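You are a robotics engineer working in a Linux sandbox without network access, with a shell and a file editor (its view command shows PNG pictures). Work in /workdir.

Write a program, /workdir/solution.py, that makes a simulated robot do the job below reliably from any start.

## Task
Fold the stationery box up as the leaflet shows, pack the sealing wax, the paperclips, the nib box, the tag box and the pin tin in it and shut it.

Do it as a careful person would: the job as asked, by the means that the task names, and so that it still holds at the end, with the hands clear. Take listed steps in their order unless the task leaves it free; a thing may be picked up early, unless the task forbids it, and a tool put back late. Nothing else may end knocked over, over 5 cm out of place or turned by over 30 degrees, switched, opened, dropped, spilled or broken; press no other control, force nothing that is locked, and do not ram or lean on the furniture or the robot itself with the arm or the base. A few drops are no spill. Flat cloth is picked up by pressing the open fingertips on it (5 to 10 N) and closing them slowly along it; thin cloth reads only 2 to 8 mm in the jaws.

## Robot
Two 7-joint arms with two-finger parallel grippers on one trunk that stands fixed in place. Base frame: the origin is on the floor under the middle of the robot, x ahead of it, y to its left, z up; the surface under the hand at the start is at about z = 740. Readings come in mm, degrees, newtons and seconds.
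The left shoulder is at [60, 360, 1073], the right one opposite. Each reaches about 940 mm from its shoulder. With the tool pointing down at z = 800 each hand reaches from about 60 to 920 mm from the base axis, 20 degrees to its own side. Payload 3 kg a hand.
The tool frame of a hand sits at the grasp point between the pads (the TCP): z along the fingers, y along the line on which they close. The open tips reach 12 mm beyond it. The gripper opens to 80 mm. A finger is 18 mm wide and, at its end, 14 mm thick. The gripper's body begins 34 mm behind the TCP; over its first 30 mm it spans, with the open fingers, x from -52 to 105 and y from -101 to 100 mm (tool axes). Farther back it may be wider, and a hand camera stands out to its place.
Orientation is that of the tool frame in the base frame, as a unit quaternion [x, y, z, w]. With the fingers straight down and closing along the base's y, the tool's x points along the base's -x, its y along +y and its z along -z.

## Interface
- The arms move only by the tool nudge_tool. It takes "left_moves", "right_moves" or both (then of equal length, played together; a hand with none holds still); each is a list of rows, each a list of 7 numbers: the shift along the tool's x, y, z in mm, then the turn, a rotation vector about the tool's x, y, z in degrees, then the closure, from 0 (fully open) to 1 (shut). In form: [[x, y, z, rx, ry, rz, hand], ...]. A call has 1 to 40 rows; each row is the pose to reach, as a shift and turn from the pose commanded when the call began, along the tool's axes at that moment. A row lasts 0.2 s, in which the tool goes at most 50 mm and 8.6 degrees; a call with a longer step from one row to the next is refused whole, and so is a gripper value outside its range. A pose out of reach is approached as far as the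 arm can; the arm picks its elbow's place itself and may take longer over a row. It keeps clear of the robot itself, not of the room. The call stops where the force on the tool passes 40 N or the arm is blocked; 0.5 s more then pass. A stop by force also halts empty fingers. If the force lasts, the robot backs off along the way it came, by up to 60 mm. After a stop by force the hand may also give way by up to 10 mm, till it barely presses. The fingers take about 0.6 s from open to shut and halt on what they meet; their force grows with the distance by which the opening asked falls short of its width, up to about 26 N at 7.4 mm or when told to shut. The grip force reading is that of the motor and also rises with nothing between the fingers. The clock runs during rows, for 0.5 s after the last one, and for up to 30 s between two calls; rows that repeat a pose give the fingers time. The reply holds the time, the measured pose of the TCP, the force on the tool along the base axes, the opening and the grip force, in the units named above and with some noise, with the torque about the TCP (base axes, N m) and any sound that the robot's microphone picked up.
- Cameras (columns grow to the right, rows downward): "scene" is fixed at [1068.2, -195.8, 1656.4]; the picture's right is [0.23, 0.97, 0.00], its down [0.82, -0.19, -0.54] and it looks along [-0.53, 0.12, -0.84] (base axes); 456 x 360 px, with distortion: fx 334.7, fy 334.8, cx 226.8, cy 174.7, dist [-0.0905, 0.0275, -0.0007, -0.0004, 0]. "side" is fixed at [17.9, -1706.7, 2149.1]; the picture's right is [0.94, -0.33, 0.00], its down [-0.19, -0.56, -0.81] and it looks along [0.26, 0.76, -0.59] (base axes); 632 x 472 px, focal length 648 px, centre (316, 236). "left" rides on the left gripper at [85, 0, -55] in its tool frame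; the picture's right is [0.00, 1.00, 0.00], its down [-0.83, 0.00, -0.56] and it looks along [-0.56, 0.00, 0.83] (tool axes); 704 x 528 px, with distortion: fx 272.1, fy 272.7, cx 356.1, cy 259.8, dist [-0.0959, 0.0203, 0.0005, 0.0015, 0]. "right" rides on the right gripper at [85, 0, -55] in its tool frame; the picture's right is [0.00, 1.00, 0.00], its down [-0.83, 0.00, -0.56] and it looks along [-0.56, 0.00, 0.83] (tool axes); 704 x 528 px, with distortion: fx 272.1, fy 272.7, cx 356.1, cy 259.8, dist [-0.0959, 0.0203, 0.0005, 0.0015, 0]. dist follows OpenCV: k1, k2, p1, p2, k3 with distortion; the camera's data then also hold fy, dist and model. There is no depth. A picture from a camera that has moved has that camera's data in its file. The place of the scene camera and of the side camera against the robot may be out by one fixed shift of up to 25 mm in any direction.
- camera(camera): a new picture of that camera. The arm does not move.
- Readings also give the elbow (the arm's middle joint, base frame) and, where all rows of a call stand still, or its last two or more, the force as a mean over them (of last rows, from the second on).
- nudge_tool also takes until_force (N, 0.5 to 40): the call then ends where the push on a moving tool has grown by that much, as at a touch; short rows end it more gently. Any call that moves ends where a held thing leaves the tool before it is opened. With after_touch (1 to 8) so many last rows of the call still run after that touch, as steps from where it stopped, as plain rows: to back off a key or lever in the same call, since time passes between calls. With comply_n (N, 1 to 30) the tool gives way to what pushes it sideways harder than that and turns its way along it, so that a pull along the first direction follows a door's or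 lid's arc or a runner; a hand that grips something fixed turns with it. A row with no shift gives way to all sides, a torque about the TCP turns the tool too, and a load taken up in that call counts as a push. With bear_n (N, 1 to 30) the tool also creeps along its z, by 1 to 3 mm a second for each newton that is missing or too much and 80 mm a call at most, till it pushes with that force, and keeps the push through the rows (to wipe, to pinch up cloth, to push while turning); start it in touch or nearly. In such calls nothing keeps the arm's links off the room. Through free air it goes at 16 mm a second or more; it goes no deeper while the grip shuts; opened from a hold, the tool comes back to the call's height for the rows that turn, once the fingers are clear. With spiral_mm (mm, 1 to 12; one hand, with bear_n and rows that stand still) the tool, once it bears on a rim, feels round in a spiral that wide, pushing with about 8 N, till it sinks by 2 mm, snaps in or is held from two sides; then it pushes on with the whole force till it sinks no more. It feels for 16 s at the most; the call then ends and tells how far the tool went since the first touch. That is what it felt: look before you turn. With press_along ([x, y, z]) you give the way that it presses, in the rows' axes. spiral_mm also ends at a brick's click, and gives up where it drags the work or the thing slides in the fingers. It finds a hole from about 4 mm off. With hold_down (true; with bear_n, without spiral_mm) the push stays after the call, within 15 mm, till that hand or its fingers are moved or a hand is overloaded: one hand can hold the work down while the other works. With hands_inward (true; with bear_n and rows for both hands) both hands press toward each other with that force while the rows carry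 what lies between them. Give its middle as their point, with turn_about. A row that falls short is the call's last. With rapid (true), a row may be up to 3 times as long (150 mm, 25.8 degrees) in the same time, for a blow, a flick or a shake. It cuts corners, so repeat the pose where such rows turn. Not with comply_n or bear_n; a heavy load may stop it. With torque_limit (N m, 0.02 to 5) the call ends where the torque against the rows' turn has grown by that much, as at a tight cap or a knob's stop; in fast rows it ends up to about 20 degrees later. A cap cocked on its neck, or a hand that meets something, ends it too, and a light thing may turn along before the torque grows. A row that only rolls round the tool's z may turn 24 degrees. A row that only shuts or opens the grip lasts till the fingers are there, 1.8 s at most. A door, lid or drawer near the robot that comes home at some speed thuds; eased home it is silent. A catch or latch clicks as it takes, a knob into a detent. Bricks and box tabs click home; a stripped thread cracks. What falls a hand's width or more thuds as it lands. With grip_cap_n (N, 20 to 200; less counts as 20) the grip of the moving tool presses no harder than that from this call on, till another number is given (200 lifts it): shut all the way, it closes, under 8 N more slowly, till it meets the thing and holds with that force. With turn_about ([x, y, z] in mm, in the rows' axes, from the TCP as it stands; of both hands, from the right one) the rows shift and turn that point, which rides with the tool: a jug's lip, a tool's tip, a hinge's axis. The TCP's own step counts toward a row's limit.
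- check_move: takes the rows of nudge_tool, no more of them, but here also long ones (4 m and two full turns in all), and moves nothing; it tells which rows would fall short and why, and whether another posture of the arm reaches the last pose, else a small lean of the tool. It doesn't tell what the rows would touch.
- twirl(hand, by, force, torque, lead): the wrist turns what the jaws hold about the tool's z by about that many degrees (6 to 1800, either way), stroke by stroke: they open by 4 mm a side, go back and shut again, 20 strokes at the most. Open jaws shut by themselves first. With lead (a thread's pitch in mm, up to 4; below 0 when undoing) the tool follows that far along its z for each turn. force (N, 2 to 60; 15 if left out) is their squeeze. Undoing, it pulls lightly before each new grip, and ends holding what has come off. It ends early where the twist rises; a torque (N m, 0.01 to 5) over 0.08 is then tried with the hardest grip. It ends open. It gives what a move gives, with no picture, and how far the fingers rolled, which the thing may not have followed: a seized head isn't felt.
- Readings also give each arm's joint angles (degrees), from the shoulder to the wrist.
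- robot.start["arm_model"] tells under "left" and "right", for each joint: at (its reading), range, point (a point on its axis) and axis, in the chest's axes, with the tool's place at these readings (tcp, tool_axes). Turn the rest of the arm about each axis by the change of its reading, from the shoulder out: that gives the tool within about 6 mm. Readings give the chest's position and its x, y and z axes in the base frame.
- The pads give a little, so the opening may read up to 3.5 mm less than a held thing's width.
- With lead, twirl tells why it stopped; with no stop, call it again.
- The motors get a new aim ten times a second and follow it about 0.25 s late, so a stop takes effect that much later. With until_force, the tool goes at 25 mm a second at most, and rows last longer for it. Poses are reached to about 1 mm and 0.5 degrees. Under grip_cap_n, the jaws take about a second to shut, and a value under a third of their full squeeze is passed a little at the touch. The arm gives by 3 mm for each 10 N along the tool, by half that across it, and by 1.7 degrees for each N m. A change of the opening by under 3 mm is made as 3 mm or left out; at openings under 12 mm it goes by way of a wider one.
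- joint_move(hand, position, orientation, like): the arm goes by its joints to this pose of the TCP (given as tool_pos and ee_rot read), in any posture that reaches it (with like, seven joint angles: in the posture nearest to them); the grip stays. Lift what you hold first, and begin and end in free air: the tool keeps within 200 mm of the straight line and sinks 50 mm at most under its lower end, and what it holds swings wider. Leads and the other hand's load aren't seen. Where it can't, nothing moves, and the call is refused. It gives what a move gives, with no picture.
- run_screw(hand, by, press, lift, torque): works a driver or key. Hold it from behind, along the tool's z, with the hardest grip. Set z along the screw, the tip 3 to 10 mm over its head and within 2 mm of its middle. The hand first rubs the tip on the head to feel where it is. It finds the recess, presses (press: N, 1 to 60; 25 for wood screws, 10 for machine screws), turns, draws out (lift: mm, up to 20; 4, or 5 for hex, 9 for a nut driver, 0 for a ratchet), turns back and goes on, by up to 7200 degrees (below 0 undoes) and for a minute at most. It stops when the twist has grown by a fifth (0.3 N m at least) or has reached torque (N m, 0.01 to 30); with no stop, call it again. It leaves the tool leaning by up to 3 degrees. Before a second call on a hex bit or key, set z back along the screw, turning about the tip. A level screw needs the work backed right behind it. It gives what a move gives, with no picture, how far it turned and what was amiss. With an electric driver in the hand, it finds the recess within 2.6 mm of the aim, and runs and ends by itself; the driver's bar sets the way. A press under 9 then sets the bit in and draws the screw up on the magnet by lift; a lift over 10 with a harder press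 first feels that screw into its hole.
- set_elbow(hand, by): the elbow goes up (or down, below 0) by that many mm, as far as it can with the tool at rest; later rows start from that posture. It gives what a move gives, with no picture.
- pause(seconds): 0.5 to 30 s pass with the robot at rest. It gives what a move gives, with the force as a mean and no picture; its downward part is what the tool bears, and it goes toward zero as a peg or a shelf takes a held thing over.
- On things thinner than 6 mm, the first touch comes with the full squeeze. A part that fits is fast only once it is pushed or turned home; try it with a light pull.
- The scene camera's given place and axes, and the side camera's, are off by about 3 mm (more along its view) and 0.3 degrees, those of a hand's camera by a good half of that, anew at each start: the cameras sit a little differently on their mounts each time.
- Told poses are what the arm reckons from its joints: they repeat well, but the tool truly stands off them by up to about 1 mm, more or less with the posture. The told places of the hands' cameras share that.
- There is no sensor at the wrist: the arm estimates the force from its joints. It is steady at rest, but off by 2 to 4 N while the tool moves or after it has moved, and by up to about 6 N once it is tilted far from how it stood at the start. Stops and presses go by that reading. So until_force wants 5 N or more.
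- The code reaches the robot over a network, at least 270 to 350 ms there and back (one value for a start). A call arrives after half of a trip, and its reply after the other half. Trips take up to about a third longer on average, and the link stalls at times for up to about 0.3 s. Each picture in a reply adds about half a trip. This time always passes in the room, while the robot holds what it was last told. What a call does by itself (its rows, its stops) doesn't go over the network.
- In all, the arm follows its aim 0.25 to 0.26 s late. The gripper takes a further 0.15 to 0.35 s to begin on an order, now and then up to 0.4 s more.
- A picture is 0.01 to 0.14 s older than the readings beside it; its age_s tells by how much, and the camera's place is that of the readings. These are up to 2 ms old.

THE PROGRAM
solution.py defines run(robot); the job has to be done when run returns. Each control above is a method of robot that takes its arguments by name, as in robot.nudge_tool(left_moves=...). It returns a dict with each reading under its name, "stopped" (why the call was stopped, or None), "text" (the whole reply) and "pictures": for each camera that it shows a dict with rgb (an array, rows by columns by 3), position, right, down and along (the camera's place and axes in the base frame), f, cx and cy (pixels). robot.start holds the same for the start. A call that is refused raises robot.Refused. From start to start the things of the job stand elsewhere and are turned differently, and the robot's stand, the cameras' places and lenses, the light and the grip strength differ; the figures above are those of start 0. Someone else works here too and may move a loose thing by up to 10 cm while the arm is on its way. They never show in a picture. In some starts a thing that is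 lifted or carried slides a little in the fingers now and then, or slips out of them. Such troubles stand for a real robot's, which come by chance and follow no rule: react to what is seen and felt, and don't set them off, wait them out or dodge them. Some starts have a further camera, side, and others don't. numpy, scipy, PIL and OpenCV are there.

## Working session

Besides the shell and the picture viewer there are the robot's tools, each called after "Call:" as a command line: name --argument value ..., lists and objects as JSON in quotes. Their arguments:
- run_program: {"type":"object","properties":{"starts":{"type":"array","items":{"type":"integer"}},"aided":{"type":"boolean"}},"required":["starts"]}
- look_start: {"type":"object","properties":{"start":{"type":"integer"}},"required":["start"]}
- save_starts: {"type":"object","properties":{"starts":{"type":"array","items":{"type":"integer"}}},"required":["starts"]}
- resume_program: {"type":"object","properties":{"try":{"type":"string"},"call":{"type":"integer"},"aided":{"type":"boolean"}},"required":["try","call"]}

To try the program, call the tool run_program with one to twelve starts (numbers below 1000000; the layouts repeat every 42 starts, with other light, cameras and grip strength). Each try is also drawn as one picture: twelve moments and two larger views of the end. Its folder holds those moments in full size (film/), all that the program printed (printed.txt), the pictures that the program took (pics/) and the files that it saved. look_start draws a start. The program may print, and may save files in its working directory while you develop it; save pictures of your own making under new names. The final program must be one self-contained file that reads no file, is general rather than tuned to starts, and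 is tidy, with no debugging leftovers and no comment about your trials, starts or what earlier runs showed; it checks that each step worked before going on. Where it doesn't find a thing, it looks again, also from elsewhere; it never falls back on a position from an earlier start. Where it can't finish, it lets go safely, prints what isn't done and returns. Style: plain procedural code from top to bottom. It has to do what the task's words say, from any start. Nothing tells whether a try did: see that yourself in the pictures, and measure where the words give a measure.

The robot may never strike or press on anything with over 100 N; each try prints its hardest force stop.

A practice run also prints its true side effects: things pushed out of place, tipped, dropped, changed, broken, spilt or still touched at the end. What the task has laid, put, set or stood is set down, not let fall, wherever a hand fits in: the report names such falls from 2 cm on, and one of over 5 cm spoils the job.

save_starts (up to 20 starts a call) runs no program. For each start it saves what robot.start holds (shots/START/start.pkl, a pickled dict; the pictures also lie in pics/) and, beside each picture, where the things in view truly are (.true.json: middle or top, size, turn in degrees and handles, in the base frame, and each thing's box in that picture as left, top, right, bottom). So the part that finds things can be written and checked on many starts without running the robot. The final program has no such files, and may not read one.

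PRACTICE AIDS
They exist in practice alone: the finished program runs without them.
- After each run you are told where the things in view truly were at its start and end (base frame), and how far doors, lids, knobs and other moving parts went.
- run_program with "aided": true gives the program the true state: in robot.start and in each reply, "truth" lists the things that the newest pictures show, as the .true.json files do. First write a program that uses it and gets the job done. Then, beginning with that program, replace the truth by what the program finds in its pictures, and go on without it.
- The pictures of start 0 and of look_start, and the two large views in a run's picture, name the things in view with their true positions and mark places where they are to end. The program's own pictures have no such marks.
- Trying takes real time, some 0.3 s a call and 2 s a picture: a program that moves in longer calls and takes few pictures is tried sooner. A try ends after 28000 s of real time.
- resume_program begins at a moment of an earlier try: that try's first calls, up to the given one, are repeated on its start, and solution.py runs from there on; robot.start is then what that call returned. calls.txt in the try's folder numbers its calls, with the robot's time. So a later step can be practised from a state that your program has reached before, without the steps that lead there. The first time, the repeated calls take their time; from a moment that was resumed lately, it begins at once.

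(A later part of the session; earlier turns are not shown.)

```bash
cd /workdir && cat src/10_model.py src/20_vision.py
```

```text
"""Folds the stationery box, packs the five things in it and shuts it.

The hand cameras find the table, the blank and the things. Things that lie in
the way are put aside and the blank is slid square in front of the robot. One
hand then holds the card while the other folds it. Card springs back, so each
crease is bent further than it is to stand. After every step both cameras
measure the box again, and a step that did not take is repeated.

Box frame: the origin is on the table under the middle of the box's floor, y
runs toward the lid and z up. Lengths are in mm, angles in degrees.
"""
from collections import namedtuple
from types import SimpleNamespace

import cv2
import numpy as np
from scipy import ndimage
from scipy.spatial.transform import Rotation

EX, EY, UP = np.eye(3)
SIDE_OF = {'left': 1, 'right': -1}
TABLE = 740.0
CARD = 2.8

# Hinge lines and panel lengths of the flat blank.
SIDE_X, SIDE_LENGTH = 96.5, 48.5
EAR_Y = 78.1
WALL_Y, WALL_LENGTH = 81.5, 48.1
ROLL_WIDTH = 6.7
LID_Y, LID_LENGTH = 129.5, 153.2
WING_X, WING_LENGTH = 92.0, 40.0
FLAP_Y, FLAP_LENGTH = 282.7, 40.3

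# name: parent, a point of the hinge, the way out from the hinge, outline.
# Names that end in + or - are the mirrored panels at positive and negative x.
PANELS = {
    'floor': (None, (0, 0), (0, 1), [(96.5, -81.5), (96.5, 81.5)]),
    'front': ('floor', (0, -81.5), (0, -1), [(97, -81.5), (97, -129.7)]),
    'roll': ('front', (0, -129.7), (0, -1), [(95, -129.7), (95, -136.4)]),
    'inner': ('roll', (0, -136.4), (0, -1), [(94, -136.4), (91, -182.5)]),
    'back': ('floor', (0, 81.5), (0, 1), [(97, 81.5), (97, 129.5)]),
    'lid': ('back', (0, 129.5), (0, 1), [(92, 129.5), (92, 282.7)]),
    'flap': ('lid', (0, 282.7), (0, 1), [(87, 282.7), (75.5, 323)]),
    'side+': ('floor', (96.5, 0), (1, 0),
              [(96.5, -78.1), (145, -78.1), (145, 78.1), (96.5, 78.1)]),
    'front ear+': ('side+', (0, -78.1), (0, -1),
                   [(99, -78.1), (143, -78.1), (143, -119), (133, -138), (100, -138)]),
    'back ear+': ('side+', (0, 78.1), (0, 1),
                  [(99, 78.1), (143, 78.1), (143, 115), (133, 134), (100, 134)]),
    'tab+': ('inner', (0, -182.5), (0, -1),
             [(35, -182.5), (71, -182.5), (70, -185.5), (36, -185.5)]),
    'wing+': ('lid', (92, 0), (1, 0),
              [(92, 136), (101, 139), (110, 146), (120, 158), (132, 180), (132, 261), (92, 276)]),
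}

# name: length, width, height.
THINGS = {
    'sealing wax': (90, 40, 18),
    'paperclips': (60, 40, 20),
    'nib box': (55, 36, 18),
    'tag box': (70, 38, 18),
    'pin tin': (44, 44, 20),
}

Pose = namedtuple('Pose', 'position axes width')

job = SimpleNamespace()


class Trouble(Exception):
    """A step did not go as it should."""


# ---------------------------------------------------------------- geometry

def vec(*values):
    return np.array(values, float)


def unit(v):
    return v / np.linalg.norm(v)


def cos_sin(angle):
    return np.cos(np.radians(angle)), np.sin(np.radians(angle))


def turn(axis, angle):
    return cv2.Rodrigues(np.radians(angle) * np.array(axis, float))[0]


def panel_name(kind, out):
    return kind + ('+' if out[0] > 0 else '-')


def all_panels():
    """The panels of the whole blank: name, parent, hinge point, hinge axis, corners."""
    panels = []
    for name, (parent, hinge, out, outline) in PANELS.items():
        paired = name.endswith('+')
        if not paired:
            outline = outline + [(-x, y) for x, y in outline]
        for sign, mark in ((1, '+'), (-1, '-'))[:1 + paired]:
            corners = np.array([(sign * x, y, z) for x, y in outline for z in (0, CARD)])
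            panels.append((name.replace('+', mark), parent and parent.replace('+', mark),
                           vec(sign * hinge[0], hinge[1], CARD / 2),
                           np.cross(vec(sign * out[0], out[1], 0), UP), corners))
    return panels


BLANK = all_panels()


def frame_of(state):
    return vec(state['x'], state['y'], TABLE + state.get('z', 0)), turn(UP, state['yaw'])


def in_base(state, points):
    origin, axes = frame_of(state)
    return origin + np.array(points) @ axes.T


def solids_of(name, state):
    """The corners, in the base frame, of the convex solids that make up the box or a thing."""
    if name in THINGS:
        length, width, height = THINGS[name]
        if name == 'pin tin':
            outline = [cos_sin(angle) for angle in range(0, 360, 15)]
        else:
            outline = [(1, 1), (1, -1), (-1, -1), (-1, 1)]
        corners = [(x * length / 2, y * width / 2, z) for x, y in outline for z in (0, height)]
        return [in_base(state, corners)]
    frames, solids = {None: frame_of(state)}, []
    for panel, parent, hinge, axis, corners in BLANK:
        origin, axes = frames[parent]
        folded = axes @ turn(axis, state.get(panel, 0))
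        frames[panel] = origin + (axes - folded) @ hinge, folded
        solids.append(frames[panel][0] + corners @ folded.T)
    return solids


# ------------------------------------------------------------------ vision

NEAREST = 10
CELL = 5
GRID = np.stack(np.meshgrid(np.arange(250., 1100, CELL), np.arange(-750., 950, CELL), TABLE,
                            indexing='ij'), -1)[:, :, 0]


def table_tint(tint):
    """The commonest colour among the teal pixels."""
    teal = tint[(tint[:, 0] < -0.1) & (tint[:, 1] > tint[:, 0] + 0.03)]
    if len(teal) < 1000:
        raise Trouble('the table is not in view')
    middle = np.median(teal, 0)
    for _ in range(5):
        middle = np.median(teal[np.linalg.norm(teal - middle, axis=1) < 0.15], 0)
    return middle


def make_view(hand, picture):
    """A hand camera's picture without distortion, sorted by colour relative to the table's."""
    lens = np.array([[picture['f'], 0, picture['cx']],
                     [0, picture.get('fy', picture['f']), picture['cy']], [0, 0, 1]])
    rgb = cv2.undistort(np.asarray(picture['rgb'], np.float32), lens,
                        np.array(picture.get('dist', np.zeros(5)), float))
    rows, columns = np.indices(rgb.shape[:2])
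    across, down = (columns - lens[0, 2]) / lens[0, 0], (rows - lens[1, 2]) / lens[1, 1]
    past_fingers = (down < 0.25) | (abs(across) < 0.33) & (down < 0.68)

    logs = np.log(cv2.GaussianBlur(rgb, (0, 0), 1) + 4)
    tint = logs[..., [0, 2]] - logs[..., [1]]
    if hand not in job.table_tint:
        job.table_tint[hand] = table_tint(tint[past_fingers])
    red, blue = np.moveaxis(tint - job.table_tint[hand], -1, 0)
    balanced = (rgb + 4) / np.exp(np.insert(job.table_tint[hand], 1, 0))
    colours = {
        'table': np.hypot(red, blue) < 0.15,
        'box': (abs(red - 0.68) < 0.23) & (abs(blue + 0.53 * red) < 0.13),
        'sealing wax': (red > 0.85) & (abs(blue + 0.06) < 0.15),
        'paperclips': (red < 0.25) & (blue < -0.17),
        'nib box': (abs(red - 0.55) < 0.3) & (blue < -0.7),
        'tag box': (red < 0.25) & (blue > 0.3),
        'pin tin': (red > 0.45) & (blue > 0.25),
    }
    return SimpleNamespace(
        hand=hand, lens=lens, position=np.array(picture['position'], float),
        axes=np.array([picture[key] for key in ('right', 'down', 'along')], float),
        clear=past_fingers, colours={name: mask & past_fingers for name, mask in colours.items()},
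        contrast=cv2.GaussianBlur(balanced, (0, 0), 0.7).std(axis=2))


def take_view(hand):
    return make_view(hand, job.robot.camera(camera=hand)['pictures'][hand])


def in_camera(view, points, state=None):
    """Base-frame points in a camera's axes. Keys (hand, 0..5) hold the error of its mount."""
    mount = [(state or {}).get((view.hand, k), job.mount.get((view.hand, k), 0.)) for k in range(6)]
    return ((points - view.position) @ view.axes.T - mount[:3]) @ turn(mount[3:], 0.1)


def pixels_of(view, seen):
    return seen[..., :2] / np.maximum(seen[..., 2:], NEAREST) * np.diag(view.lens)[:2] + view.lens[:2, 2]


def sample(image, pixels, order=0):
    return ndimage.map_coordinates(image, [pixels[..., 1], pixels[..., 0]], order=order)


def fill(shape, outlines):
    mask = np.zeros(shape, np.uint8)
    for outline in outlines:
        cv2.fillConvexPoly(mask, cv2.convexHull(np.int32(np.round(outline * 16))), 1, shift=4)
    return mask


def parts_in_front(view, solids, state=None):
    """The solids' corners in the camera's axes, and for each solid the weights on them
    that give the corners of its part in front of the camera."""
    seen = in_camera(view, np.vstack(solids), state)
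    depth, single, parts = seen[:, 2] - NEAREST, np.eye(len(seen)), []
    for own in np.split(np.arange(len(seen)), np.cumsum([len(solid) for solid in solids])[:-1]):
        front, behind = own[depth[own] > 0], own[depth[own] <= 0]
        cuts = [(depth[a] * single[b] - depth[b] * single[a]) / (depth[a] - depth[b])
                for a in front for b in behind]
        if len(front):
            parts.append(np.vstack([single[front], *cuts]))
    return seen, parts


def silhouette(view, solids, state=None):
    seen, parts = parts_in_front(view, solids, state)
    return fill(view.clear.shape, [pixels_of(view, part @ seen) for part in parts])


def figure_and_ground(view, name):
    """The pixels that may belong to the box or a thing, and those that surely do not."""
    if name == 'box':
        return view.colours['box'], view.colours['table']
    ground = np.any([mask for other, mask in view.colours.items() if other != name], axis=0)
    return view.clear & ~ground, ground


def evidence_of(views, name):
    """For each view, 1 where the picture speaks for the figure and -1 where against it."""
    return [np.subtract(*figure_and_ground(view, name), dtype=np.float32) for view in views]


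def overlap(views, evidence, name, state):
    solids = solids_of(name, state)
    masks = [silhouette(view, solids) for view in views]
    return sum(cv2.mean(image, mask)[0] * cv2.countNonZero(mask)
               for image, mask in zip(evidence, masks))


def search(views, name, state, steps):
    """Climbs to the state whose silhouette best covers the figure in the views."""
    evidence = evidence_of(views, name)
    best = overlap(views, evidence, name, state)
    for scale in (1, 0.5, 0.25):
        for _ in range(25):
            before = best
            for key, step in steps.items():
                for change in (scale * step, -scale * step):
                    trial = {**state, key: state[key] + change}
                    score = overlap(views, evidence, name, trial)
                    if score > best + 2:
                        best, state = score, trial
            if best == before:
                break
    return state, best


def edge_matches(view, name, state, reach):
    """Points of the silhouette, each with the way to the nearest edge in the picture.

    Returns their weights on the solids' corners, their normals and the ways in pixels.
    """
    solids = solids_of(name, state)
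    seen, parts = parts_in_front(view, solids, state)
    weights, normals = [np.zeros((0, len(seen)))], [np.zeros((0, 2))]
    for part in parts:
        outline, depths = pixels_of(view, part @ seen), part @ seen[:, 2]
        hull = cv2.convexHull(np.float32(outline), returnPoints=False).ravel()
        for a, b in zip(hull, np.roll(hull, -1)):
            along = outline[b] - outline[a]
            shares = np.linspace(0, 1, int(np.linalg.norm(along) / 3) + 2)[1:-1, None]
            shares = shares[sample(view.clear.view(np.uint8), outline[a] + shares * along) > 0]
            rows = (1 - shares) / depths[a] * part[a] + shares / depths[b] * part[b]
            weights.append(rows / rows.sum(axis=1, keepdims=True))
            normals.append(np.tile(unit(vec(along[1], -along[0]) + 1e-9), (len(rows), 1)))
    weights, normals = np.vstack(weights), np.vstack(normals)
    points = pixels_of(view, weights @ seen)
    offsets = np.arange(-reach - 4, reach + 4.1, 0.5)
    lines = points[:, None] + offsets[:, None] * normals[:, None]
    figure, ground = (sample(mask.view(np.uint8), lines) for mask in figure_and_ground(view, name))
    fall = np.maximum(-np.gradient(sample(view.contrast, lines, 1), axis=1), 0)
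    strength = fall * np.roll(figure, 5, 1) * np.roll(ground, -7, 1) * (abs(offsets) <= reach)
    peak = offsets[np.argmax(strength / (reach + abs(offsets)), axis=1)]
    window = fall ** 2 * (abs(offsets - peak[:, None]) <= 1.5) + 1e-9
    ways = window @ offsets / window.sum(axis=1)
    covered = sample(silhouette(view, solids, state), points + 3 * normals)
    keep = (strength.max(axis=1) > 0.2) & (covered == 0)
    return weights[keep], normals[keep], ways[keep]


def along_normals(views, matches, name, state):
    corners = np.vstack(solids_of(name, state))
    return np.concatenate([
        (pixels_of(view, weights @ in_camera(view, corners, state)) * normals).sum(axis=1)
        for view, (weights, normals, _) in zip(views, matches)])


def refine(views, name, state, spreads):
    """Fits the keys of spreads to the edges in the views; also tells how many points agree."""
    start, stiffness = state, 1 / np.array(list(spreads.values()), float) ** 2
    for reach in (8, 5, 3, 3):
        matches = [edge_matches(view, name, state, reach) for view in views]
        ways = np.concatenate([match[2] for match in matches])
        here = along_normals(views, matches, name, state)
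        slopes = np.column_stack([
            10 * (along_normals(views, matches, name, {**state, key: state[key] + 0.1}) - here)
            for key in spreads])
        gone = np.array([state[key] - start[key] for key in spreads])
        change = np.zeros(len(spreads))
        for _ in range(5):
            trusted = slopes.T / (1 + ((ways - slopes @ change) * 4 / reach) ** 2)
            change = np.linalg.solve(trusted @ slopes + np.diag(stiffness),
                                     trusted @ ways - stiffness * gone)
        state = {**state, **{key: state[key] + step for key, step in zip(spreads, change)}}
    return state, int((abs(ways - slopes @ change) < 1.5).sum())


def from_above(views, colour=None, height=0):
    """The cells of GRID at which some view shows the colour, or anything, at that height."""
    return np.any([sample(view.colours.get(colour, view.clear).view(np.uint8),
                          pixels_of(view, in_camera(view, GRID + height * UP)))
                   for view in views], axis=0)


def footprint(solids):
    cells = [((solid - GRID[0, 0]) / CELL)[:, 1::-1] for solid in solids]
    return fill(GRID.shape[:2], cells) > 0


def distance_to(cells):
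    return CELL * ndimage.distance_transform_edt(~cells) if cells.any() else np.full(cells.shape, 1e3)


def at_points(chart, points):
    """The values that a chart over GRID has under the points."""
    cells = (points - GRID[0, 0])[:, :2].T / CELL
    return ndimage.map_coordinates(chart, cells, order=1, mode='nearest')


def patches(cells):
    """The connected parts of the cells, largest first."""
    labels, _ = ndimage.label(cells)
    return [labels == k + 1 for k in np.argsort(-np.bincount(labels.ravel())[1:])[:6]]


def find_blank(views):
    """Finds the flat blank, and on its outline how the cameras sit on their mounts."""
    card = patches(ndimage.binary_opening(from_above(views, 'box'), iterations=4))
    if not card or card[0].sum() * CELL ** 2 < 60000:
        raise Trouble('the blank is not in view')
    points = GRID[card[0]]
    long_axis = np.linalg.eigh(np.cov(points.T))[1][:, -1]
    guesses = []
    for to_lid in (long_axis, -long_axis):
        x, y, _ = points.mean(axis=0) - 60 * to_lid
        guess = {'x': x, 'y': y, 'yaw': np.degrees(np.arctan2(-to_lid[0], to_lid[1]))}
        guesses.append(search(views, 'box', guess, {'x': 8, 'y': 8, 'yaw': 3}))
    mount = {(hand, k): 0. for hand in SIDE_OF for k in range(6)}
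    state = {**max(guesses, key=lambda guess: guess[1])[0], **mount}
    state, agreeing = refine(views, 'box', state,
                             {'x': 20, 'y': 20, 'yaw': 10, **dict.fromkeys(mount, 0.5)})
    if agreeing < 500:
        raise Trouble('the outline of the blank is unclear')
    job.mount = {key: state.pop(key) for key in mount}
    job.box = state


def find_table(views):
    """Charts how far each cell is from the table's edge and from what stands on the table."""
    bare, blank = from_above(views, 'table'), distance_to(footprint(solids_of('box', job.box))) < 12
    flat = patches(ndimage.binary_opening(bare | blank, iterations=2))[0]
    top = footprint([GRID[ndimage.binary_opening(flat & bare)]])
    covered = top & from_above(views) & ~flat
    job.to_edge = distance_to(~top) - distance_to(top)
    job.to_obstacle = distance_to(ndimage.binary_propagation(
        distance_to(~covered) > 55, mask=ndimage.binary_opening(covered, iterations=4)))


def fit_thing(views, name, guesses, steps):
    """The state, near one of the guesses, in which the views show the thing; else None."""
    state, score = max((search(views, name, guess, steps) for guess in guesses), key=lambda g: g[1])
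    whole = overlap(views, [np.float32(view.clear) for view in views], name, state)
    if score > 0.3 * whole > 0:
        return refine(views, name, state, dict.fromkeys(steps, 4))[0]
    return None


def find_thing(views, name):
    """Where the thing lies on the table or on the card, or None."""
    length, width, tall = THINGS[name]
    coloured = from_above(views, name, tall) & (job.to_edge > 10) & (job.to_obstacle > 0)
    for patch in patches(ndimage.binary_closing(coloured, iterations=2))[:3]:
        if patch.sum() * CELL ** 2 < 0.12 * length * width:
            break
        x, y, _ = GRID[patch].mean(axis=0)
        z = CARD * footprint(solids_of('box', job.box)[:1])[patch].any()
        state = fit_thing(views, name, [{'x': x, 'y': y, 'z': z, 'yaw': yaw} for yaw in (0, 60, 120)],
                          {'x': 6, 'y': 6, 'yaw': 16})
        if state:
            return state
    return None


def find_things(views, names):
    """Notes where those of the things lie that the views show; returns the others."""
    found = {name: find_thing(views, name) for name in names}
    job.things.update({name: state for name, state in found.items() if state})
    return [name for name in names if not found[name]]


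def measure_box(views, expected=None):
    """Fits the box's place, and the angles of the panels that are expected to have moved."""
    expected = expected or {}
    steps = {'x': 8, 'y': 8, 'yaw': 3, **dict.fromkeys(expected, 12)}
    guesses = [{**job.box, **{panel: part * angle for panel, angle in expected.items()}}
               for part in ((1, 0.6, 0.2) if expected else (1,))]
    state = max((search(views, 'box', guess, steps) for guess in guesses), key=lambda g: g[1])[0]
    spreads = {**dict.fromkeys(state, 1), **dict.fromkeys(steps, 5)}
    state, agreeing = refine(views, 'box', state, spreads)
    if agreeing < 60:
        raise Trouble('the outline of the box is unclear')
    job.box = {**job.box, **{key: state[key] for key in steps}}


def look(expected=None):
    """Measures the box with both cameras and returns their views."""
    views = [take_view(hand) for hand in SIDE_OF]
    measure_box(views, expected)
    return views
```

```bash
cd /workdir && cat src/30_motion.py src/40_things.py
```

```text
# ------------------------------------------------------------------ motion

TIP = vec(0, 0, 12)
HOME_POSTURE = vec(5, -4, 10, 133, 0, 51, 15)


def attitude(camera, toward=EX, lean=0):
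    """Tool axes with the fingers down and the camera on one side, the hand leaning over."""
    return turn(np.cross(UP, toward), lean) @ np.column_stack([camera, np.cross(camera, UP), -UP])


def corner(axes, direction, width=0):
    """The corner of the fingertips that lies farthest in a direction."""
    corners = [vec(x, y * (14 + width / 2), 12) for x in (-9, 9) for y in (-1, 1)]
    return max(corners, key=lambda point: direction @ axes @ point)


def touching(point, axes, width=0, part=TIP):
    """The pose that puts a part of the fingers at a point of the box frame."""
    origin, box_axes = frame_of(job.box)
    return Pose(origin + box_axes @ (point - axes @ part), box_axes @ axes, width)


def standing(point, axes, width):
    """The pose that stands the fingertips on the flat card around a point."""
    lowest = (axes @ (corner(axes, -UP, width) - TIP))[2]
    return touching(point + (CARD - lowest) * UP, axes, width)


def raised(pose, by):
    return pose._replace(position=pose.position + by * UP)


def above(pose, height):
    return raised(pose, max(0, TABLE + height - pose.position[2]))


def hand_at(end):
    """The hand on whose side an end of the box lies."""
    return 'left' if (frame_of(job.box)[1] @ end)[1] > 0 else 'right'


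def near_side():
    return -EX * np.sign(frame_of(job.box)[1][0, 0])


def measured(hand):
    return Pose(vec(*job.reply[hand + '_tool_pos']),
                Rotation.from_quat(job.reply[hand + '_ee_rot']).as_matrix(),
                job.reply[hand + '_grip_width'])


def sync(*hands):
    """Takes the measured poses as the commanded ones; the hands must be free of load."""
    for hand in hands:
        job.aim[hand] = measured(hand)._replace(width=job.aim[hand].width)


def poses_along(hand, path, step):
    """Poses about a step apart along the path. Quick moves ease into each of its poses.

    In a half turn the camera goes round the outside, as the wrist cannot turn it inward.
    """
    poses, start = [], job.aim[hand]
    for end in path:
        way = end.position - start.position
        twist = Rotation.from_matrix(end.axes @ start.axes.T).as_rotvec(degrees=True)
        halfway = turn(twist, 0.5) @ start.axes
        if np.linalg.norm(twist) > 120 and SIDE_OF[hand] * halfway[1, 0] < -0.5:
            twist -= 360 * unit(twist)
        count = int(max(np.linalg.norm(way) / step, np.linalg.norm(twist) / min(step, 8))) + 1
        paces = [1] * count
        if step >= 15 and np.linalg.norm(way) > 5:
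            paces[-1:] = 0.55, 0.27, 0.13, 0.05
        poses += [Pose(start.position + part * way, turn(twist, part) @ start.axes, end.width)
                  for part in np.cumsum(paces) / count]
        start = end
    return poses


def row_to(pose, start):
    shift = start.axes.T @ (pose.position - start.position)
    twist = Rotation.from_matrix(start.axes.T @ pose.axes).as_rotvec(degrees=True)
    return [float(value) for value in (*shift, *twist, max(1 - pose.width / 80, 0))]


def move_both(paths, step=44, rest=0, **options):
    """Moves the hands along their paths; returns whether a touch that was felt for ended it."""
    tracks = {hand: poses_along(hand, path, step) for hand, path in paths.items()}
    count = max(map(len, tracks.values())) + rest
    for first in range(0, count, 40):
        part = {hand: (poses + count * poses[-1:])[first:min(first + 40, count)]
                for hand, poses in tracks.items()}
        rows = {hand + '_moves': [row_to(pose, job.aim[hand]) for pose in poses]
                for hand, poses in part.items()}
        job.reply = job.robot.nudge_tool(**rows, **options)
        job.aim.update({hand: poses[-1] for hand, poses in part.items()})
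        job.clicks += job.reply['text'].count('click')
        why = job.reply['stopped'] or ('out of reach' if 'out of reach' in job.reply['text'] else '')
        if why:
            sync(*paths)
            if 'until_force' in options and 'reach' not in why and 'left the tool' not in why:
                return True
            raise Trouble(why)
    return False


def move(hand, *path, **options):
    return move_both({hand: path}, **options)


def set_width(hand, width):
    """Opens or shuts the fingers, going on if springy card ends the call early."""
    for _ in range(3):
        try:
            move(hand, job.aim[hand]._replace(width=width), rest=3)
            return measured(hand).width
        except Trouble:
            continue
    raise Trouble('the fingers are blocked')


def wait(seconds):
    job.reply = job.robot.pause(seconds=seconds)


def press(hand, pose, force):
    """Sets the fingertips down gently and leaves them pressing with about that force."""
    move(hand, raised(pose, 4), step=30, rest=1)
    sync(hand)
    unloaded, depth = job.reply[hand + '_force'][2], force / 2.5
    for _ in range(3):
        move(hand, raised(pose, -depth), step=1.5, rest=1)
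        missing = force - (job.reply[hand + '_force'][2] - unloaded)
        if abs(missing) < 3:
            break
        depth += np.clip(missing / 2.4, -4, 4)
    if abs(measured(hand).position[2] - pose.position[2]) > 4:
        raise Trouble('the fingers did not land on the card')


def lower(hand, pose):
    """Comes down to the pose, feeling for what is in the way; tells how far it stayed over it."""
    if not move(hand, raised(pose, 5), step=5, until_force=11):
        move(hand, pose, step=2, until_force=11)
    if job.aim[hand].position[2] > pose.position[2] + 2:
        move(hand, pose, step=2, until_force=11)
    return job.aim[hand].position[2] - pose.position[2]


def let_go(hand):
    set_width(hand, measured(hand).width + 7)
    move(hand, raised(job.aim[hand], 30), step=8)


def other(hand):
    return 'left' if hand == 'right' else 'right'


def home_of(hand, clear_of=None):
    """A pose from which the camera overlooks the work, out of the way of the other hand's pose."""
    side = SIDE_OF[hand]
    out = max(230, side * clear_of.position[1] + 350) if clear_of else 230
    return Pose(vec(540, side * out, TABLE + 265), attitude(-EX), 80)


def over_the_box():
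    """A height at which the fingers, and a thing in them, pass over the box."""
    return np.vstack(solids_of('box', job.box))[:, 2].max() - TABLE + 35


def go_home():
    """Sets down or lets go of what the hands hold, and lifts them clear to their homes."""
    for hand in SIDE_OF:
        if job.aim[hand].width == 0 and measured(hand).width > 1.5:
            if measured(hand).width > 30:
                lower(hand, raised(job.aim[hand], TABLE + 16 - job.aim[hand].position[2]))
            let_go(hand)
    for rise in (130, 200, 265):
        try:
            move_both({hand: [above(job.aim[hand], max(rise, over_the_box())), home_of(hand)]
                       for hand in SIDE_OF})
            break
        except Trouble:
            continue
    else:
        raise Trouble('the hands cannot get clear')
    for hand in SIDE_OF:
        if np.abs(job.reply[hand + '_joint angles'] - HOME_POSTURE).max() > 25:
            job.reply = job.robot.joint_move(
                hand=hand, position=home_of(hand).position.tolist(), like=HOME_POSTURE.tolist(),
                orientation=Rotation.from_matrix(home_of(hand).axes).as_quat().tolist())
    sync(*SIDE_OF)


def hover(poses):
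    """Brings the hands over their poses and makes sure that the box is still under them."""
    move_both({hand: [above(pose, 100)] for hand, pose in poses.items()})
    sync(*poses)
    before = frame_of(job.box)[0]
    look()
    if np.linalg.norm(frame_of(job.box)[0] - before) > 15:
        raise Trouble('the box has moved')


# ---------------------------------------------------- things and the table

DRAG_POINTS = np.array([(0., -65., 0.), (0., 210., 0.)])


def shoulder_of(hand):
    return vec(60, 360 * SIDE_OF[hand], TABLE)


def survey(ahead=0):
    """Views of the whole table from three poses of each hand."""
    views = []
    for x, y, z, outward in ((480, 250, 350, False), (600, 260, 300, True), (520, 230, 265, False)):
        move_both({hand: [Pose(vec(x + ahead, 60 + side * y, TABLE + z),
                               attitude(side * EY if outward else -EX), 80)]
                   for hand, side in SIDE_OF.items()}, rest=1)
        views += [take_view(hand) for hand in SIDE_OF]
    return views


def find_everything():
    for ahead in (0, -60, 30):
        views = survey(ahead)
        try:
            find_blank(views)
        except Trouble as trouble:
            print(f'Looking again: {trouble}.')
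            continue
        find_table(views)
        find_things(views, THINGS)
        if len(job.things) == len(THINGS):
            return
    raise Trouble('the blank or one of the things cannot be found')


def others_than(name):
    return [solid for other, state in job.things.items() if other != name
            for solid in solids_of(other, state)]


def best_grip(hand, name, ways):
    """The best pose to grip a thing in, and the thing's width between the fingers.

    A way is 0 for a grip across the thing's width and 90 for one across its length.
    """
    centre, thing_axes = frame_of(job.things[name])
    card = solids_of('box', job.box)
    to_low = distance_to(footprint(others_than(name) + [s for s in card if s[:, 2].max() > TABLE + 9]))
    to_high = np.minimum(job.to_obstacle,
                         distance_to(footprint([s for s in card if s[:, 2].max() > TABLE + 60])))
    reach = (centre - shoulder_of(hand)) * vec(1, 1, 0)
    grips = []
    for way in ways:
        size = THINGS[name][0 if way else 1]
        width = min(size + 14, 80)
        fingers = np.array([(x, side * (width / 2 + y), 0) for x in (-9, 9) for y in (0, 9, 18)
                            for side in (-1, 1)])
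        body = np.array([(0, 101, -40), (0, -101, -40), (105, 0, -60), (-52, 0, -50)])
        for angle in range(way, 360, 10 if name == 'pin tin' else 180):
            camera = turn(UP, angle) @ thing_axes[:, 0]
            comfort = camera @ unit(vec(-1, SIDE_OF[hand], 0))
            inward = -camera @ unit(reach)
            lean = max(np.linalg.norm(reach) - 770, 0) / 3.3 / max(abs(inward), 0.1)
            axes = attitude(camera, camera, np.sign(inward) * min(lean, 22 if inward > 0 else 32))
            position = centre + 4.5 * UP - axes @ TIP + abs(axes[2, 0]) * 9 * UP
            room = at_points(to_low, position + fingers @ axes.T).min()
            headroom = at_points(to_high, position + body @ axes.T).min()
            score = 8 * min(room, 8) + min(headroom, 30) + 10 * comfort - lean - size / 4
            if comfort > -0.26 and size < 66:
                grips.append((score, Pose(position, axes, width), size))
    return max(grips, key=lambda grip: grip[0])[1:]


def pick(hand, name, ways):
    """Comes down over the thing, looking at it on the way, and grips it."""
    pose, size = best_grip(hand, name, ways)
    move_both({hand: [above(pose, max(over_the_box(), 150))._replace(width=80)],
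               other(hand): [home_of(other(hand), pose)]})
    for height in (65, 42):
        sync(hand)
        before = frame_of(job.things[name])[0]
        if find_things([take_view(hand)], [name]):
            raise Trouble(f'the {name} is not in view')
        if np.linalg.norm(frame_of(job.things[name])[0] - before) > 12:
            raise Trouble(f'the {name} has moved')
        pose, size = best_grip(hand, name, ways)
        move(hand, above(pose, height)._replace(width=80 if height > 50 else pose.width), step=30)
    if lower(hand, pose) > 3:
        raise Trouble(f'a finger met something beside the {name}')
    if abs(set_width(hand, 0) + 1 - size) > 4:
        raise Trouble(f'the {name} is not square in the fingers')


def carry(hand, *path):
    width = measured(hand).width
    move_both({hand: path, other(hand): [home_of(other(hand), path[-1])]}, step=30)
    if measured(hand).width < width - 4:
        raise Trouble('a thing has slipped from the fingers')
    sync(hand)


def put_aside(name, busy):
    """Carries the thing low over the table to the nearest free place within easy reach."""
    hand = 'left' if job.things[name]['y'] > 0 else 'right'
    radius = np.hypot(*THINGS[name][:2]) / 2
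    reach = np.linalg.norm(GRID - shoulder_of(hand), axis=2)
    lacking = np.max([radius + 12 - distance_to(busy), radius + 20 - job.to_edge,
                      radius + 30 - distance_to(footprint(others_than(name))),
                      130 - job.to_obstacle, 380 - reach, reach - 730,
                      150 - SIDE_OF[hand] * GRID[..., 1], np.zeros(reach.shape)], axis=0)
    way = np.linalg.norm(GRID - frame_of(job.things[name])[0], axis=2)
    place = GRID.reshape(-1, 3)[np.argmin(50 * lacking + way)]
    pick(hand, name, (0, 90))
    start = job.aim[hand]
    end = start._replace(position=start.position + place - frame_of(job.things[name])[0])
    rise = max(over_the_box() - 20, 30)
    carry(hand, raised(start, rise), raised(end, rise), raised(end, 15))
    lower(hand, end)
    let_go(hand)


def room_for_folding(state):
    """The cells that the card and the hands take up while a blank in that place is folded."""
    lane = in_base(state, [(x, y, 0) for x in (-45, 45) for y in (-310, 365)])
    flat = {key: state[key] for key in ('x', 'y', 'yaw')}
    return footprint([lane]) | (distance_to(footprint(solids_of('box', flat))) < 35)


def make_room(busy):
    """Puts aside the things that lie in the busy cells or too far off to be gripped upright."""
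    def in_the_way(name):
        reach = min(np.linalg.norm(frame_of(job.things[name])[0] - shoulder_of(hand))
                    for hand in SIDE_OF)
        return reach > 770 or (footprint(solids_of(name, job.things[name])) & busy).any()

    for _ in range(12):
        names = [name for name in THINGS if in_the_way(name)]
        if not names:
            return
        try:
            put_aside(max(names, key=lambda name: abs(job.things[name]['y'])), busy)
        except Trouble as trouble:
            print(f'Trying again: {trouble}.')
        look_from_home()
    raise Trouble('there is no room to fold the box')


def look_from_home(expected=None):
    """Measures the box and the loose things, from further poses if one is not in view."""
    go_home()
    missing = find_things(look(expected), THINGS)
    if missing:
        missing = find_things(survey(), missing)
        go_home()
    if missing:
        raise Trouble(f'the {missing[0]} cannot be found')


def working_place():
    """Where the blank lies square between the arms, well on the table and in the open."""
    def cost(state):
        support = at_points(job.to_edge, in_base(
            state, [(x, y, 0) for x in (-SIDE_X, SIDE_X) for y in (-180, 300)])).min()
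        room = job.to_obstacle[footprint(solids_of('box', state))].min()
        return (abs(state['x'] - 570) + 5 * abs(state['yaw'] - square) + 10 * max(25 - support, 0)
                + 1.5 * max(55 - support, 0) * (state['x'] < 630) + 3 * max(80 - room, 0))

    square = 180 * round(job.box['yaw'] / 180)
    return min(({'x': x, 'y': -70 * cos_sin(square)[0], 'yaw': square + askew}
                for x in range(500, 700, 10) for askew in range(-8, 9, 2)), key=cost)


def strokes_to(goal):
    """Drags that take the blank to the goal, and the cells that it sweeps on the way.

    While one of the two drag points is moved, the other trails after it.
    """
    state, strokes, solids = job.box, [], []
    for _ in range(8):
        ends = in_base(state, DRAG_POINTS)
        ways = in_base(goal, DRAG_POINTS) - ends
        lengths = np.linalg.norm(ways, axis=1)
        if lengths.max() < 10:
            break
        pulling = ways @ unit(ends[1] - ends[0]) * (-1, 1)
        end = np.argmax(lengths + 0.4 * pulling - 1000 * (at_points(job.to_edge, ends) < 30))
        way = ways[end] * min(1, 170 / lengths[end])
        for _ in range(10):
            ends = in_base(state, DRAG_POINTS)
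            ends[end] += way / 10
            along = unit(ends[1] - ends[0])
            x, y, _ = ends[end] - DRAG_POINTS[end][1] * along
            state = {'x': x, 'y': y, 'yaw': np.degrees(np.arctan2(-along[0], along[1]))}
            solids += solids_of('box', state)
        strokes.append((DRAG_POINTS[end], way, state))
    return strokes, footprint(solids)


def drag(point, way, outcome):
    """Drags a point of the blank under a lightly pressing fingertip, allowing for its slip."""
    hand = hand_at(point)
    stance = point, attitude(near_side(), unit(near_side() + unit(point)), 15), 0
    hover({hand: standing(*stance), other(hand): home_of(other(hand), standing(*stance))})
    press(hand, standing(*stance), 8)
    move(hand, job.aim[hand]._replace(position=job.aim[hand].position + 1.12 * way), step=9, rest=1)
    job.box = outcome


def place_blank():
    goal = working_place()
    for _ in range(14):
        make_room(room_for_folding(goal) | (distance_to(strokes_to(goal)[1]) < 15))
        strokes, _ = strokes_to(goal)
        if not strokes:
            return
        try:
            drag(*strokes[0])
        except Trouble as trouble:
            print(f'Trying again: {trouble}.')
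        look_from_home()
    raise Trouble('the blank does not slide into place')
```

```bash
cd /workdir && cat src/50_fold.py src/60_pack.py src/90_run.py
```

```text
# ----------------------------------------------------------------- folding

SETTING_TIME = 5.5
HEEL, TOE = vec(-9, 0, 12), vec(9, 0, 12)

# A finger's way behind the rising lid: back wall's angle, lid's angle, distance along the lid.
LID_WAY = ((14, 1, 160), (20, 2, 144), (30, 8, 140), (45, 12, 135), (60, 15, 130), (75, 20, 130),
           (88, 24, 135))


def on_arc(hinge, out, axes, radius, angle):
    """The pose with the leading corner of the fingertips on an arc about a hinge."""
    cos, sin = cos_sin(angle)
    return touching(hinge + radius * (cos * out + sin * UP), axes, part=corner(axes, -out - UP))


def reach_edge(hand, hinge, out, axes, length):
    pose = on_arc(hinge, out, axes, length + 6, 0)
    move(hand, raised(pose, 8), step=20, rest=1)
    sync(hand)
    move(hand, pose, step=3, rest=1)


def lift_edge(hand, hinge, out, axes, length, angle):
    """Pushes a fingertip's corner into the edge of a flat panel and lifts the panel by it."""
    reach_edge(hand, hinge, out, axes, length)
    move(hand, on_arc(hinge - 8 * out, out, axes, length, 0), step=3, rest=1)
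    move(hand, *(on_arc(hinge - np.interp(a, (34, 60), (8, 4.5)) * out, out, axes, length, a)
                 for a in np.linspace(0, angle, angle // 5 + 2)), step=6, rest=1)
    move(hand, on_arc(hinge, out, axes, length + 12, angle), step=10)


def fold_up(panel, hand, hinge, out, axes, length, angle, stance):
    """Bends a flat panel up and over to the angle while the other hand holds the card down."""
    holder = other(hand)
    hover({holder: standing(*stance), hand: on_arc(hinge, out, axes, length + 6, 0)})
    press(holder, standing(*stance), 23)
    lift_edge(hand, hinge, out, axes, length, 34)
    measure_box([take_view(hand)], {panel: max(job.box.get(panel, 0), 12)})
    reach_edge(hand, hinge, out, axes, length)
    move(hand, *(on_arc(hinge, out, axes, length - np.interp(a, (60, 110), (6, 8)), a)
                 for a in np.linspace(0, angle, angle // 6 + 1)), step=7)
    wait(SETTING_TIME)
    move(hand, *(on_arc(hinge, out, axes, length - 8, a) for a in (130, 110, 90)),
         on_arc(hinge, out, axes, length + 12, 35), step=14)


def fold_side(out):
    if out @ near_side() > 0:
        stance = -25 * out + 70 * EY, attitude(-out), 80
    else:
        stance = -45 * out + 45 * EY, attitude(EY, EY, 20), 80
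    fold_up(panel_name('side', out), hand_at(-EY), SIDE_X * out - 65 * EY, out,
            attitude(near_side(), -EY, 15), SIDE_LENGTH, 158, stance)
    job.box.update({panel_name(kind, out): -19 for kind in ('front ear', 'back ear')})


def fold_wing(out):
    if out @ near_side() > 0:
        stance = -20 * out + 120 * EY, attitude(-out), 80
    else:
        stance = -50 * out + 155 * EY, attitude(-EY, -EY, 20), 80
    fold_up(panel_name('wing', out), hand_at(EY), WING_X * out + 252 * EY, out,
            attitude(near_side(), EY, 15), WING_LENGTH, 158, stance)


def fold_flap():
    """Leaves the flap short of square, so that it will press on the front wall and hold the lid."""
    fold_up('flap', hand_at(EY), FLAP_Y * EY, EY, attitude(EY, near_side(), 12), FLAP_LENGTH, 134,
            (155 * EY, attitude(-EY, -EY, 12), 80))


def on_ear(out, end, angle):
    """The pose that pushes on the outer face of an ear standing at that angle."""
    axes = attitude(near_side(), unit(3 * out + 10 * end), 21)
    up, inward = (turn(np.cross(UP, out), 5) @ way for way in (UP, -out))
    cos, sin = cos_sin(angle)
    radius = np.interp(angle, (0, 89, 90, 140), (48, 44, 26, 30))
    point = (SIDE_X * out + EAR_Y * end + CARD / 2 * UP + 16 * up
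             + radius * (sin * inward + cos * end) + CARD / 2 * (sin * end - cos * inward))
    return touching(point, axes, part=corner(axes, UP - end + (-out if angle < 90 else out)))


def fold_ears(kind, end):
    hand, holder = hand_at(end), hand_at(-end)
    stance = -155 * end, attitude(-end, -end, 15), 72
    hover({holder: standing(*stance), hand: on_ear(near_side(), end, -40)})
    press(holder, standing(*stance), 16)
    for out in (near_side(), -near_side()):
        path = [on_ear(out, end, angle) for angle in range(-40, 151, 10)]
        move(hand, above(path[0], 85), path[0])
        move(hand, *path, step=10)
        wait(SETTING_TIME)
        move(hand, *path[-2:8:-2], raised(path[8], 55), step=14)


def on_inner_wall(front, bend, radius):
    """A point on the outer face of the inner wall, which is bent that far from the front wall."""
    def way(angle):
        return turn(-EX, angle) @ -EY

    return (-WALL_Y * EY + CARD / 2 * UP + WALL_LENGTH * way(front)
            + ROLL_WIDTH * way(front + min(88, bend - 12))
            + radius * way(front + bend) + CARD / 2 * way(front + bend - 90))


def square_sides(hand):
    """Pushes both sides upright again, so that the front wall can roll over their ears."""
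    axes = attitude(-EY, -EY, 15)
    for out in (-near_side(), near_side()):
        outside, upright = (touching(x * out + vec(0, -62, 36), axes,
                                     part=corner(axes, -out) * vec(0, 1, 1)) for x in (118, 98))
        move(hand, above(outside, 95), outside)
        move(hand, upright, step=3, rest=3)
        move(hand, outside, above(outside, 95), step=14)


def raise_front_wall():
    """Lifts the inner wall's edge, then pushes the front wall up and the inner wall over the ears."""
    hand, holder = hand_at(-EY), hand_at(EY)
    stance = 50 * EY, attitude(EY, EY, 12), 80
    edge = -131 * EY, -EY, attitude(-EY, near_side(), 12), 51.5
    hover({holder: standing(*stance), hand: on_arc(*edge, 0)})
    press(holder, standing(*stance), 20)
    square_sides(hand)
    move(hand, above(on_arc(*edge, 0), 80))
    lift_edge(hand, *edge, 60)
    measure_box([take_view(hand)], {'roll': 25})
    leaning = attitude(-EY, -EY, 22)
    move(hand, touching(vec(0, -192, 50), leaning, part=HEEL),
         touching(vec(0, -188, 12), leaning, part=HEEL))
    move(hand, *(touching(on_inner_wall(front, bend, radius), attitude(-EY, -EY, lean),
                          part=HEEL if bend < 100 else TOE)
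                 for front, bend, radius, lean in (
                     (0, 25, 34, 22), (5, 42, 31, 22), (20, 48, 31, 22), (45, 48, 31, 22),
                     (70, 50, 32, 22), (82, 55, 33, 22), (84, 70, 36, 22), (84, 85, 40, 20),
                     (84, 96, 44, 15), (84, 110, 27, 10), (84, 125, 27, 10), (84, 140, 27, 10))),
         step=4)
    wait(2)
    axes = attitude(-EY, -EY, 10)
    move(hand, *(touching(on_inner_wall(80, bend, 30), axes, part=TOE) for bend in (130, 100, 60)),
         touching(vec(0, -70, 110), axes), step=10)


def lock_inner_wall():
    """Straddles the front wall, squeezes the inner wall down and rocks it till its tabs click."""
    hand, holder = hand_at(-EY), hand_at(EY)
    stance = 105 * EY, attitude(EY, EY, 15), 30
    axes = attitude(near_side())

    def straddling(front, bend, radius, width):
        inner_finger = vec(0, axes[1, 1] * (width / 2 + 14 * (bend <= 92)), 12)
        return touching(on_inner_wall(front, bend, radius), axes, width, inner_finger)

    hover({holder: standing(*stance), hand: above(straddling(52, 60, 43, 60), 125)})
    press(holder, standing(*stance), 16)
    job.clicks = 0
    try:
        move(hand, straddling(52, 60, 43, 60), step=15)
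        move(hand, straddling(55, 85, 43, 60), straddling(70, 88, 43, 60),
             straddling(88, 92, 44, 60), step=5)
        for bend, radius, width in ((110, 33, 55), (130, 35, 45), (150, 38, 32)):
            move(hand, straddling(88, bend, radius, width), step=5)
        move(hand, touching(vec(0, -72, 16), axes, 22), step=3)
        move(hand, touching(vec(0, -75, 16), axes), step=2, rest=8)
        for lean in (9, 12, 14):
            for angle in (lean, -3):
                move(hand, touching(vec(0, -76, 16), attitude(near_side(), -EY, angle)), step=1, rest=3)
            if job.clicks >= 2:
                break
    finally:
        set_width(hand, 28 if job.clicks else 80)
        if not job.clicks:
            move(hand, touching(vec(0, -55, 30), axes, 80), step=5)


def on_lid(back, lid, radius, inside=-CARD / 2):
    """A point that far along the lid and that far inside it, with its hinges at these angles."""
    return (WALL_Y * EY + CARD / 2 * UP + turn(EX, back) @ (WALL_LENGTH * EY)
            + turn(EX, back + lid) @ vec(0, radius, inside))


def behind_lid(back, lid, radius):
    return touching(on_lid(back, lid, radius), attitude(EY, EY, 22), part=HEEL)


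def on_side_wall():
    return touching(SIDE_X * near_side() + vec(0, -46, 33), attitude(-EY, -EY, 30), 24)


def pinch(hand, pose):
    move(hand, raised(pose, 35), step=30)
    move(hand, pose, step=8)
    if not 1.5 < set_width(hand, 0) < 6:
        raise Trouble('the fingers missed the card')


def lift_lid(hand):
    """Lifts the lid off the table by a wing, so that a finger can get behind it."""
    def on_wing(back, lid, lean, inside=24, width=0):
        return touching(WING_X * near_side() + on_lid(back, lid, 110, inside),
                        attitude(EY, EY, lean), width, vec(0, 0, 2))

    move(hand, above(on_wing(0, 0, 12, width=32), 100))
    pinch(hand, on_wing(0, 0, 12, width=32))
    move(hand, on_wing(5, 8, 5), on_wing(15, 15, -3), on_wing(28, 18, -10), on_wing(40, 18, -15),
         step=8)
    wait(4)
    move(hand, on_wing(24, 10, -8), step=8)
    set_width(hand, 32)
    move(hand, on_wing(24, 10, -8, 70, 32), above(on_wing(24, 10, -8, 70, 32), 190),
         above(behind_lid(6, 0, 168), 190))


def raise_back_wall():
    hand, holder = hand_at(EY), hand_at(-EY)
    hover({holder: on_side_wall(), hand: above(behind_lid(6, 0, 168), over_the_box())})
    pinch(holder, on_side_wall())
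    if job.box.get('back', 0) < 12:
        lift_lid(hand)
    move(hand, behind_lid(6, 0, 168))
    move(hand, *(behind_lid(*place) for place in LID_WAY), step=8, rest=3)
    move(hand, *(behind_lid(*place) for place in LID_WAY[:0:-1]), step=14)
    set_width(holder, 24)


def fold(action, angles, *arguments):
    """Repeats a folding step till the cameras find its panels at the angles."""
    for _ in range(4):
        make_room(room_for_folding(job.box))
        try:
            action(*arguments)
        except Trouble as trouble:
            print(f'Trying again: {trouble}.')
        look_from_home(angles)
        wrong = [panel for panel, angle in angles.items() if abs(job.box[panel] - angle) > 12]
        if not wrong:
            return
    raise Trouble(f"the {wrong[0].rstrip('+-')} panel does not stay folded")


def fold_box():
    far_then_near = -near_side(), near_side()
    for out in far_then_near:
        fold(fold_side, {panel_name('side', out): 88}, out)
    for kind, end in (('front ear', -EY), ('back ear', EY)):
        fold(fold_ears, {kind + '+': 88, kind + '-': 88}, kind, end)
    fold(raise_front_wall, {'front': 51, 'roll': 55, 'inner': 17})
    fold(lock_inner_wall, {'front': 90})
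    for out in far_then_near:
        fold(fold_wing, {panel_name('wing', out): 91}, out)
    fold(fold_flap, {'flap': 78})
    fold(raise_back_wall, {'back': 48, 'lid': 5})


# ---------------------------------------------------- packing and shutting

# In the order of packing: the way to grip, then x and y in the front and in the back row.
PLACES = {
    'tag box': (0, 45, (-25, 29)),
    'pin tin': (0, 43, (-38, 42)),
    'sealing wax': (0, -37, (0, 4)),
    'nib box': (90, -36, (-43, 47)),
    'paperclips': (90, -34, (-41, 45)),
}


def in_box(points):
    origin, axes = frame_of(job.box)
    return (points - origin) @ axes


def packing_plan():
    """The hand and the place for each thing. The hand behind the lid fills the front row."""
    def toward_lid(name):
        return in_box(frame_of(job.things[name])[0])[1]

    rows = {}
    for pair in (('tag box', 'pin tin'), ('nib box', 'paperclips')):
        rows.update(zip(sorted(pair, key=toward_lid), (1, 0)))
    rows['sealing wax'] = rows['nib box']
    return {name: (hand_at(toward_lid(name) * EY), way, -x * near_side() + ys[rows[name]] * EY)
            for name, (way, x, ys) in PLACES.items()}


def held_thing(view, name, way):
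    """Where the thing hangs in the fingers."""
    pose = measured(view.hand)
    x, y, z = pose.position - vec(0, 0, TABLE + 16.5)
    guess = {'x': x, 'y': y, 'z': z, 'yaw': np.degrees(np.arctan2(*pose.axes[1::-1, 0])) + way}
    state = fit_thing([view], name, [guess], {'x': 3, 'y': 3, 'z': 3})
    if not state:
        raise Trouble(f'the {name} is not seen in the fingers')
    return state


def pack(name, hand, way, place):
    pick(hand, name, (way,))
    own_end = EY if hand == hand_at(EY) else -EY
    axes = attitude(near_side() if name == 'sealing wax' else own_end)
    over = touching(place + 68 * UP, axes)
    height = over_the_box() if hand == hand_at(EY) else 84
    carry(hand, above(job.aim[hand], height), above(over, height), over)
    for _ in range(3):
        views = {view.hand: view for view in look()}
        hang = frame_of(held_thing(views[hand], name, way))[0] - measured(hand).position
        pose = touching(place, axes)._replace(position=in_base(job.box, place + CARD * UP) - hang)
        move(hand, above(pose, 78), step=10)
        if lower(hand, pose) < 6:
            let_go(hand)
            return
        move(hand, above(job.aim[hand], 80))
    raise Trouble(f'the {name} does not go down into its place')


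def is_packed(name, place):
    """Whether the thing lies at its place, clear of where the wings and the flap go."""
    corners = in_box(solids_of(name, job.things[name])[0])
    return (np.linalg.norm((corners.mean(axis=0) - place)[:2]) < 10
            and abs(corners[:, 0]).max() < 89 and abs(corners[:, 1] - 4).max() < 72)


def pack_things():
    plan = packing_plan()
    for _ in range(14):
        left = [name for name in plan if not is_packed(name, plan[name][2])]
        if not left:
            return
        try:
            pack(left[0], *plan[left[0]])
        except Trouble as trouble:
            print(f'Trying again: {trouble}.')
        look_from_home()
    raise Trouble(f'the {left[0]} is not in its place in the box')


def on_flap(lid, flap, radius):
    """The pose that pushes on the flap's outer face while the back wall stands upright."""
    point = on_lid(90, lid, LID_LENGTH, 0) + turn(EX, 90 + lid + flap) @ vec(0, radius, -CARD / 2)
    return touching(point, attitude(-EY, -EY, 28), part=HEEL)


def shut_lid():
    """One hand brings the lid over and presses it shut; the other tucks the flap in."""
    hand, helper = hand_at(EY), hand_at(-EY)
    hover({helper: on_side_wall(), hand: behind_lid(*LID_WAY[0])})
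    pinch(helper, on_side_wall())
    move(hand, behind_lid(*LID_WAY[1]))
    move(hand, *(behind_lid(*place) for place in LID_WAY[2:]), behind_lid(90, 40, 135), step=9)
    set_width(helper, 24)
    waiting = touching(vec(0, -150, 85), attitude(-EY, -EY, 28))
    clear = job.aim[helper].position - 35 * job.aim[helper].axes[:, 2]
    move(helper, job.aim[helper]._replace(position=clear), waiting, step=20)
    move(hand, behind_lid(90, 55, 125), behind_lid(90, 65, 108), behind_lid(90, 71, 95), step=5)
    measure_box([take_view(helper)], {'back': 90, 'lid': 70})
    move_both({hand: [behind_lid(90, 71, 95)], helper: [on_flap(71, 55, 28)]}, step=12)
    move(helper, on_flap(71, 90, 24), on_flap(71, 110, 24), step=3)
    move_both({hand: [behind_lid(90, lid, 95) for lid in range(72, 80)],
               helper: [on_flap(lid, 181 - lid, 24) for lid in range(72, 80)]}, step=4, rest=1)
    move(helper, touching(vec(0, -100, 66), attitude(-EY, -EY, 28)), step=5)
    move_both({hand: [behind_lid(90, lid, 95) for lid in (84, 88, 91, 94.5)]}, step=2.5)
    wait(SETTING_TIME)
    move(hand, raised(job.aim[hand], 20), step=4)


def shut_box():
    for _ in range(4):
        try:
            shut_lid()
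        except Trouble as trouble:
            print(f'Trying again: {trouble}.')
        job.box.update(back=60, lid=30)
        go_home()
        wait(3)
        look({'back': 88, 'lid': 90})
        if job.box['back'] + job.box['lid'] > 172:
            return
    raise Trouble('the lid does not stay shut')


# ------------------------------------------------------------------ the job

def begin(robot):
    job.robot, job.reply = robot, robot.start
    job.aim = {hand: measured(hand) for hand in SIDE_OF}
    job.table_tint, job.mount, job.things, job.clicks = {}, {}, {}, 0
    job.box = {'x': 0, 'y': 0, 'yaw': 0}


def run(robot):
    begin(robot)
    stages = [('finding the things', find_everything), ('placing the blank', place_blank),
              ('folding the box', fold_box), ('packing it', pack_things), ('shutting it', shut_box)]
    for number, (_, stage) in enumerate(stages):
        try:
            stage()
        except (Trouble, robot.Refused) as trouble:
            undone = ', '.join(what for what, _ in stages[number:])
            print(f'Stopped, because {trouble}. Not done: {undone}.')
            go_home()
            return
    print('The box is folded, packed and shut.')
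```

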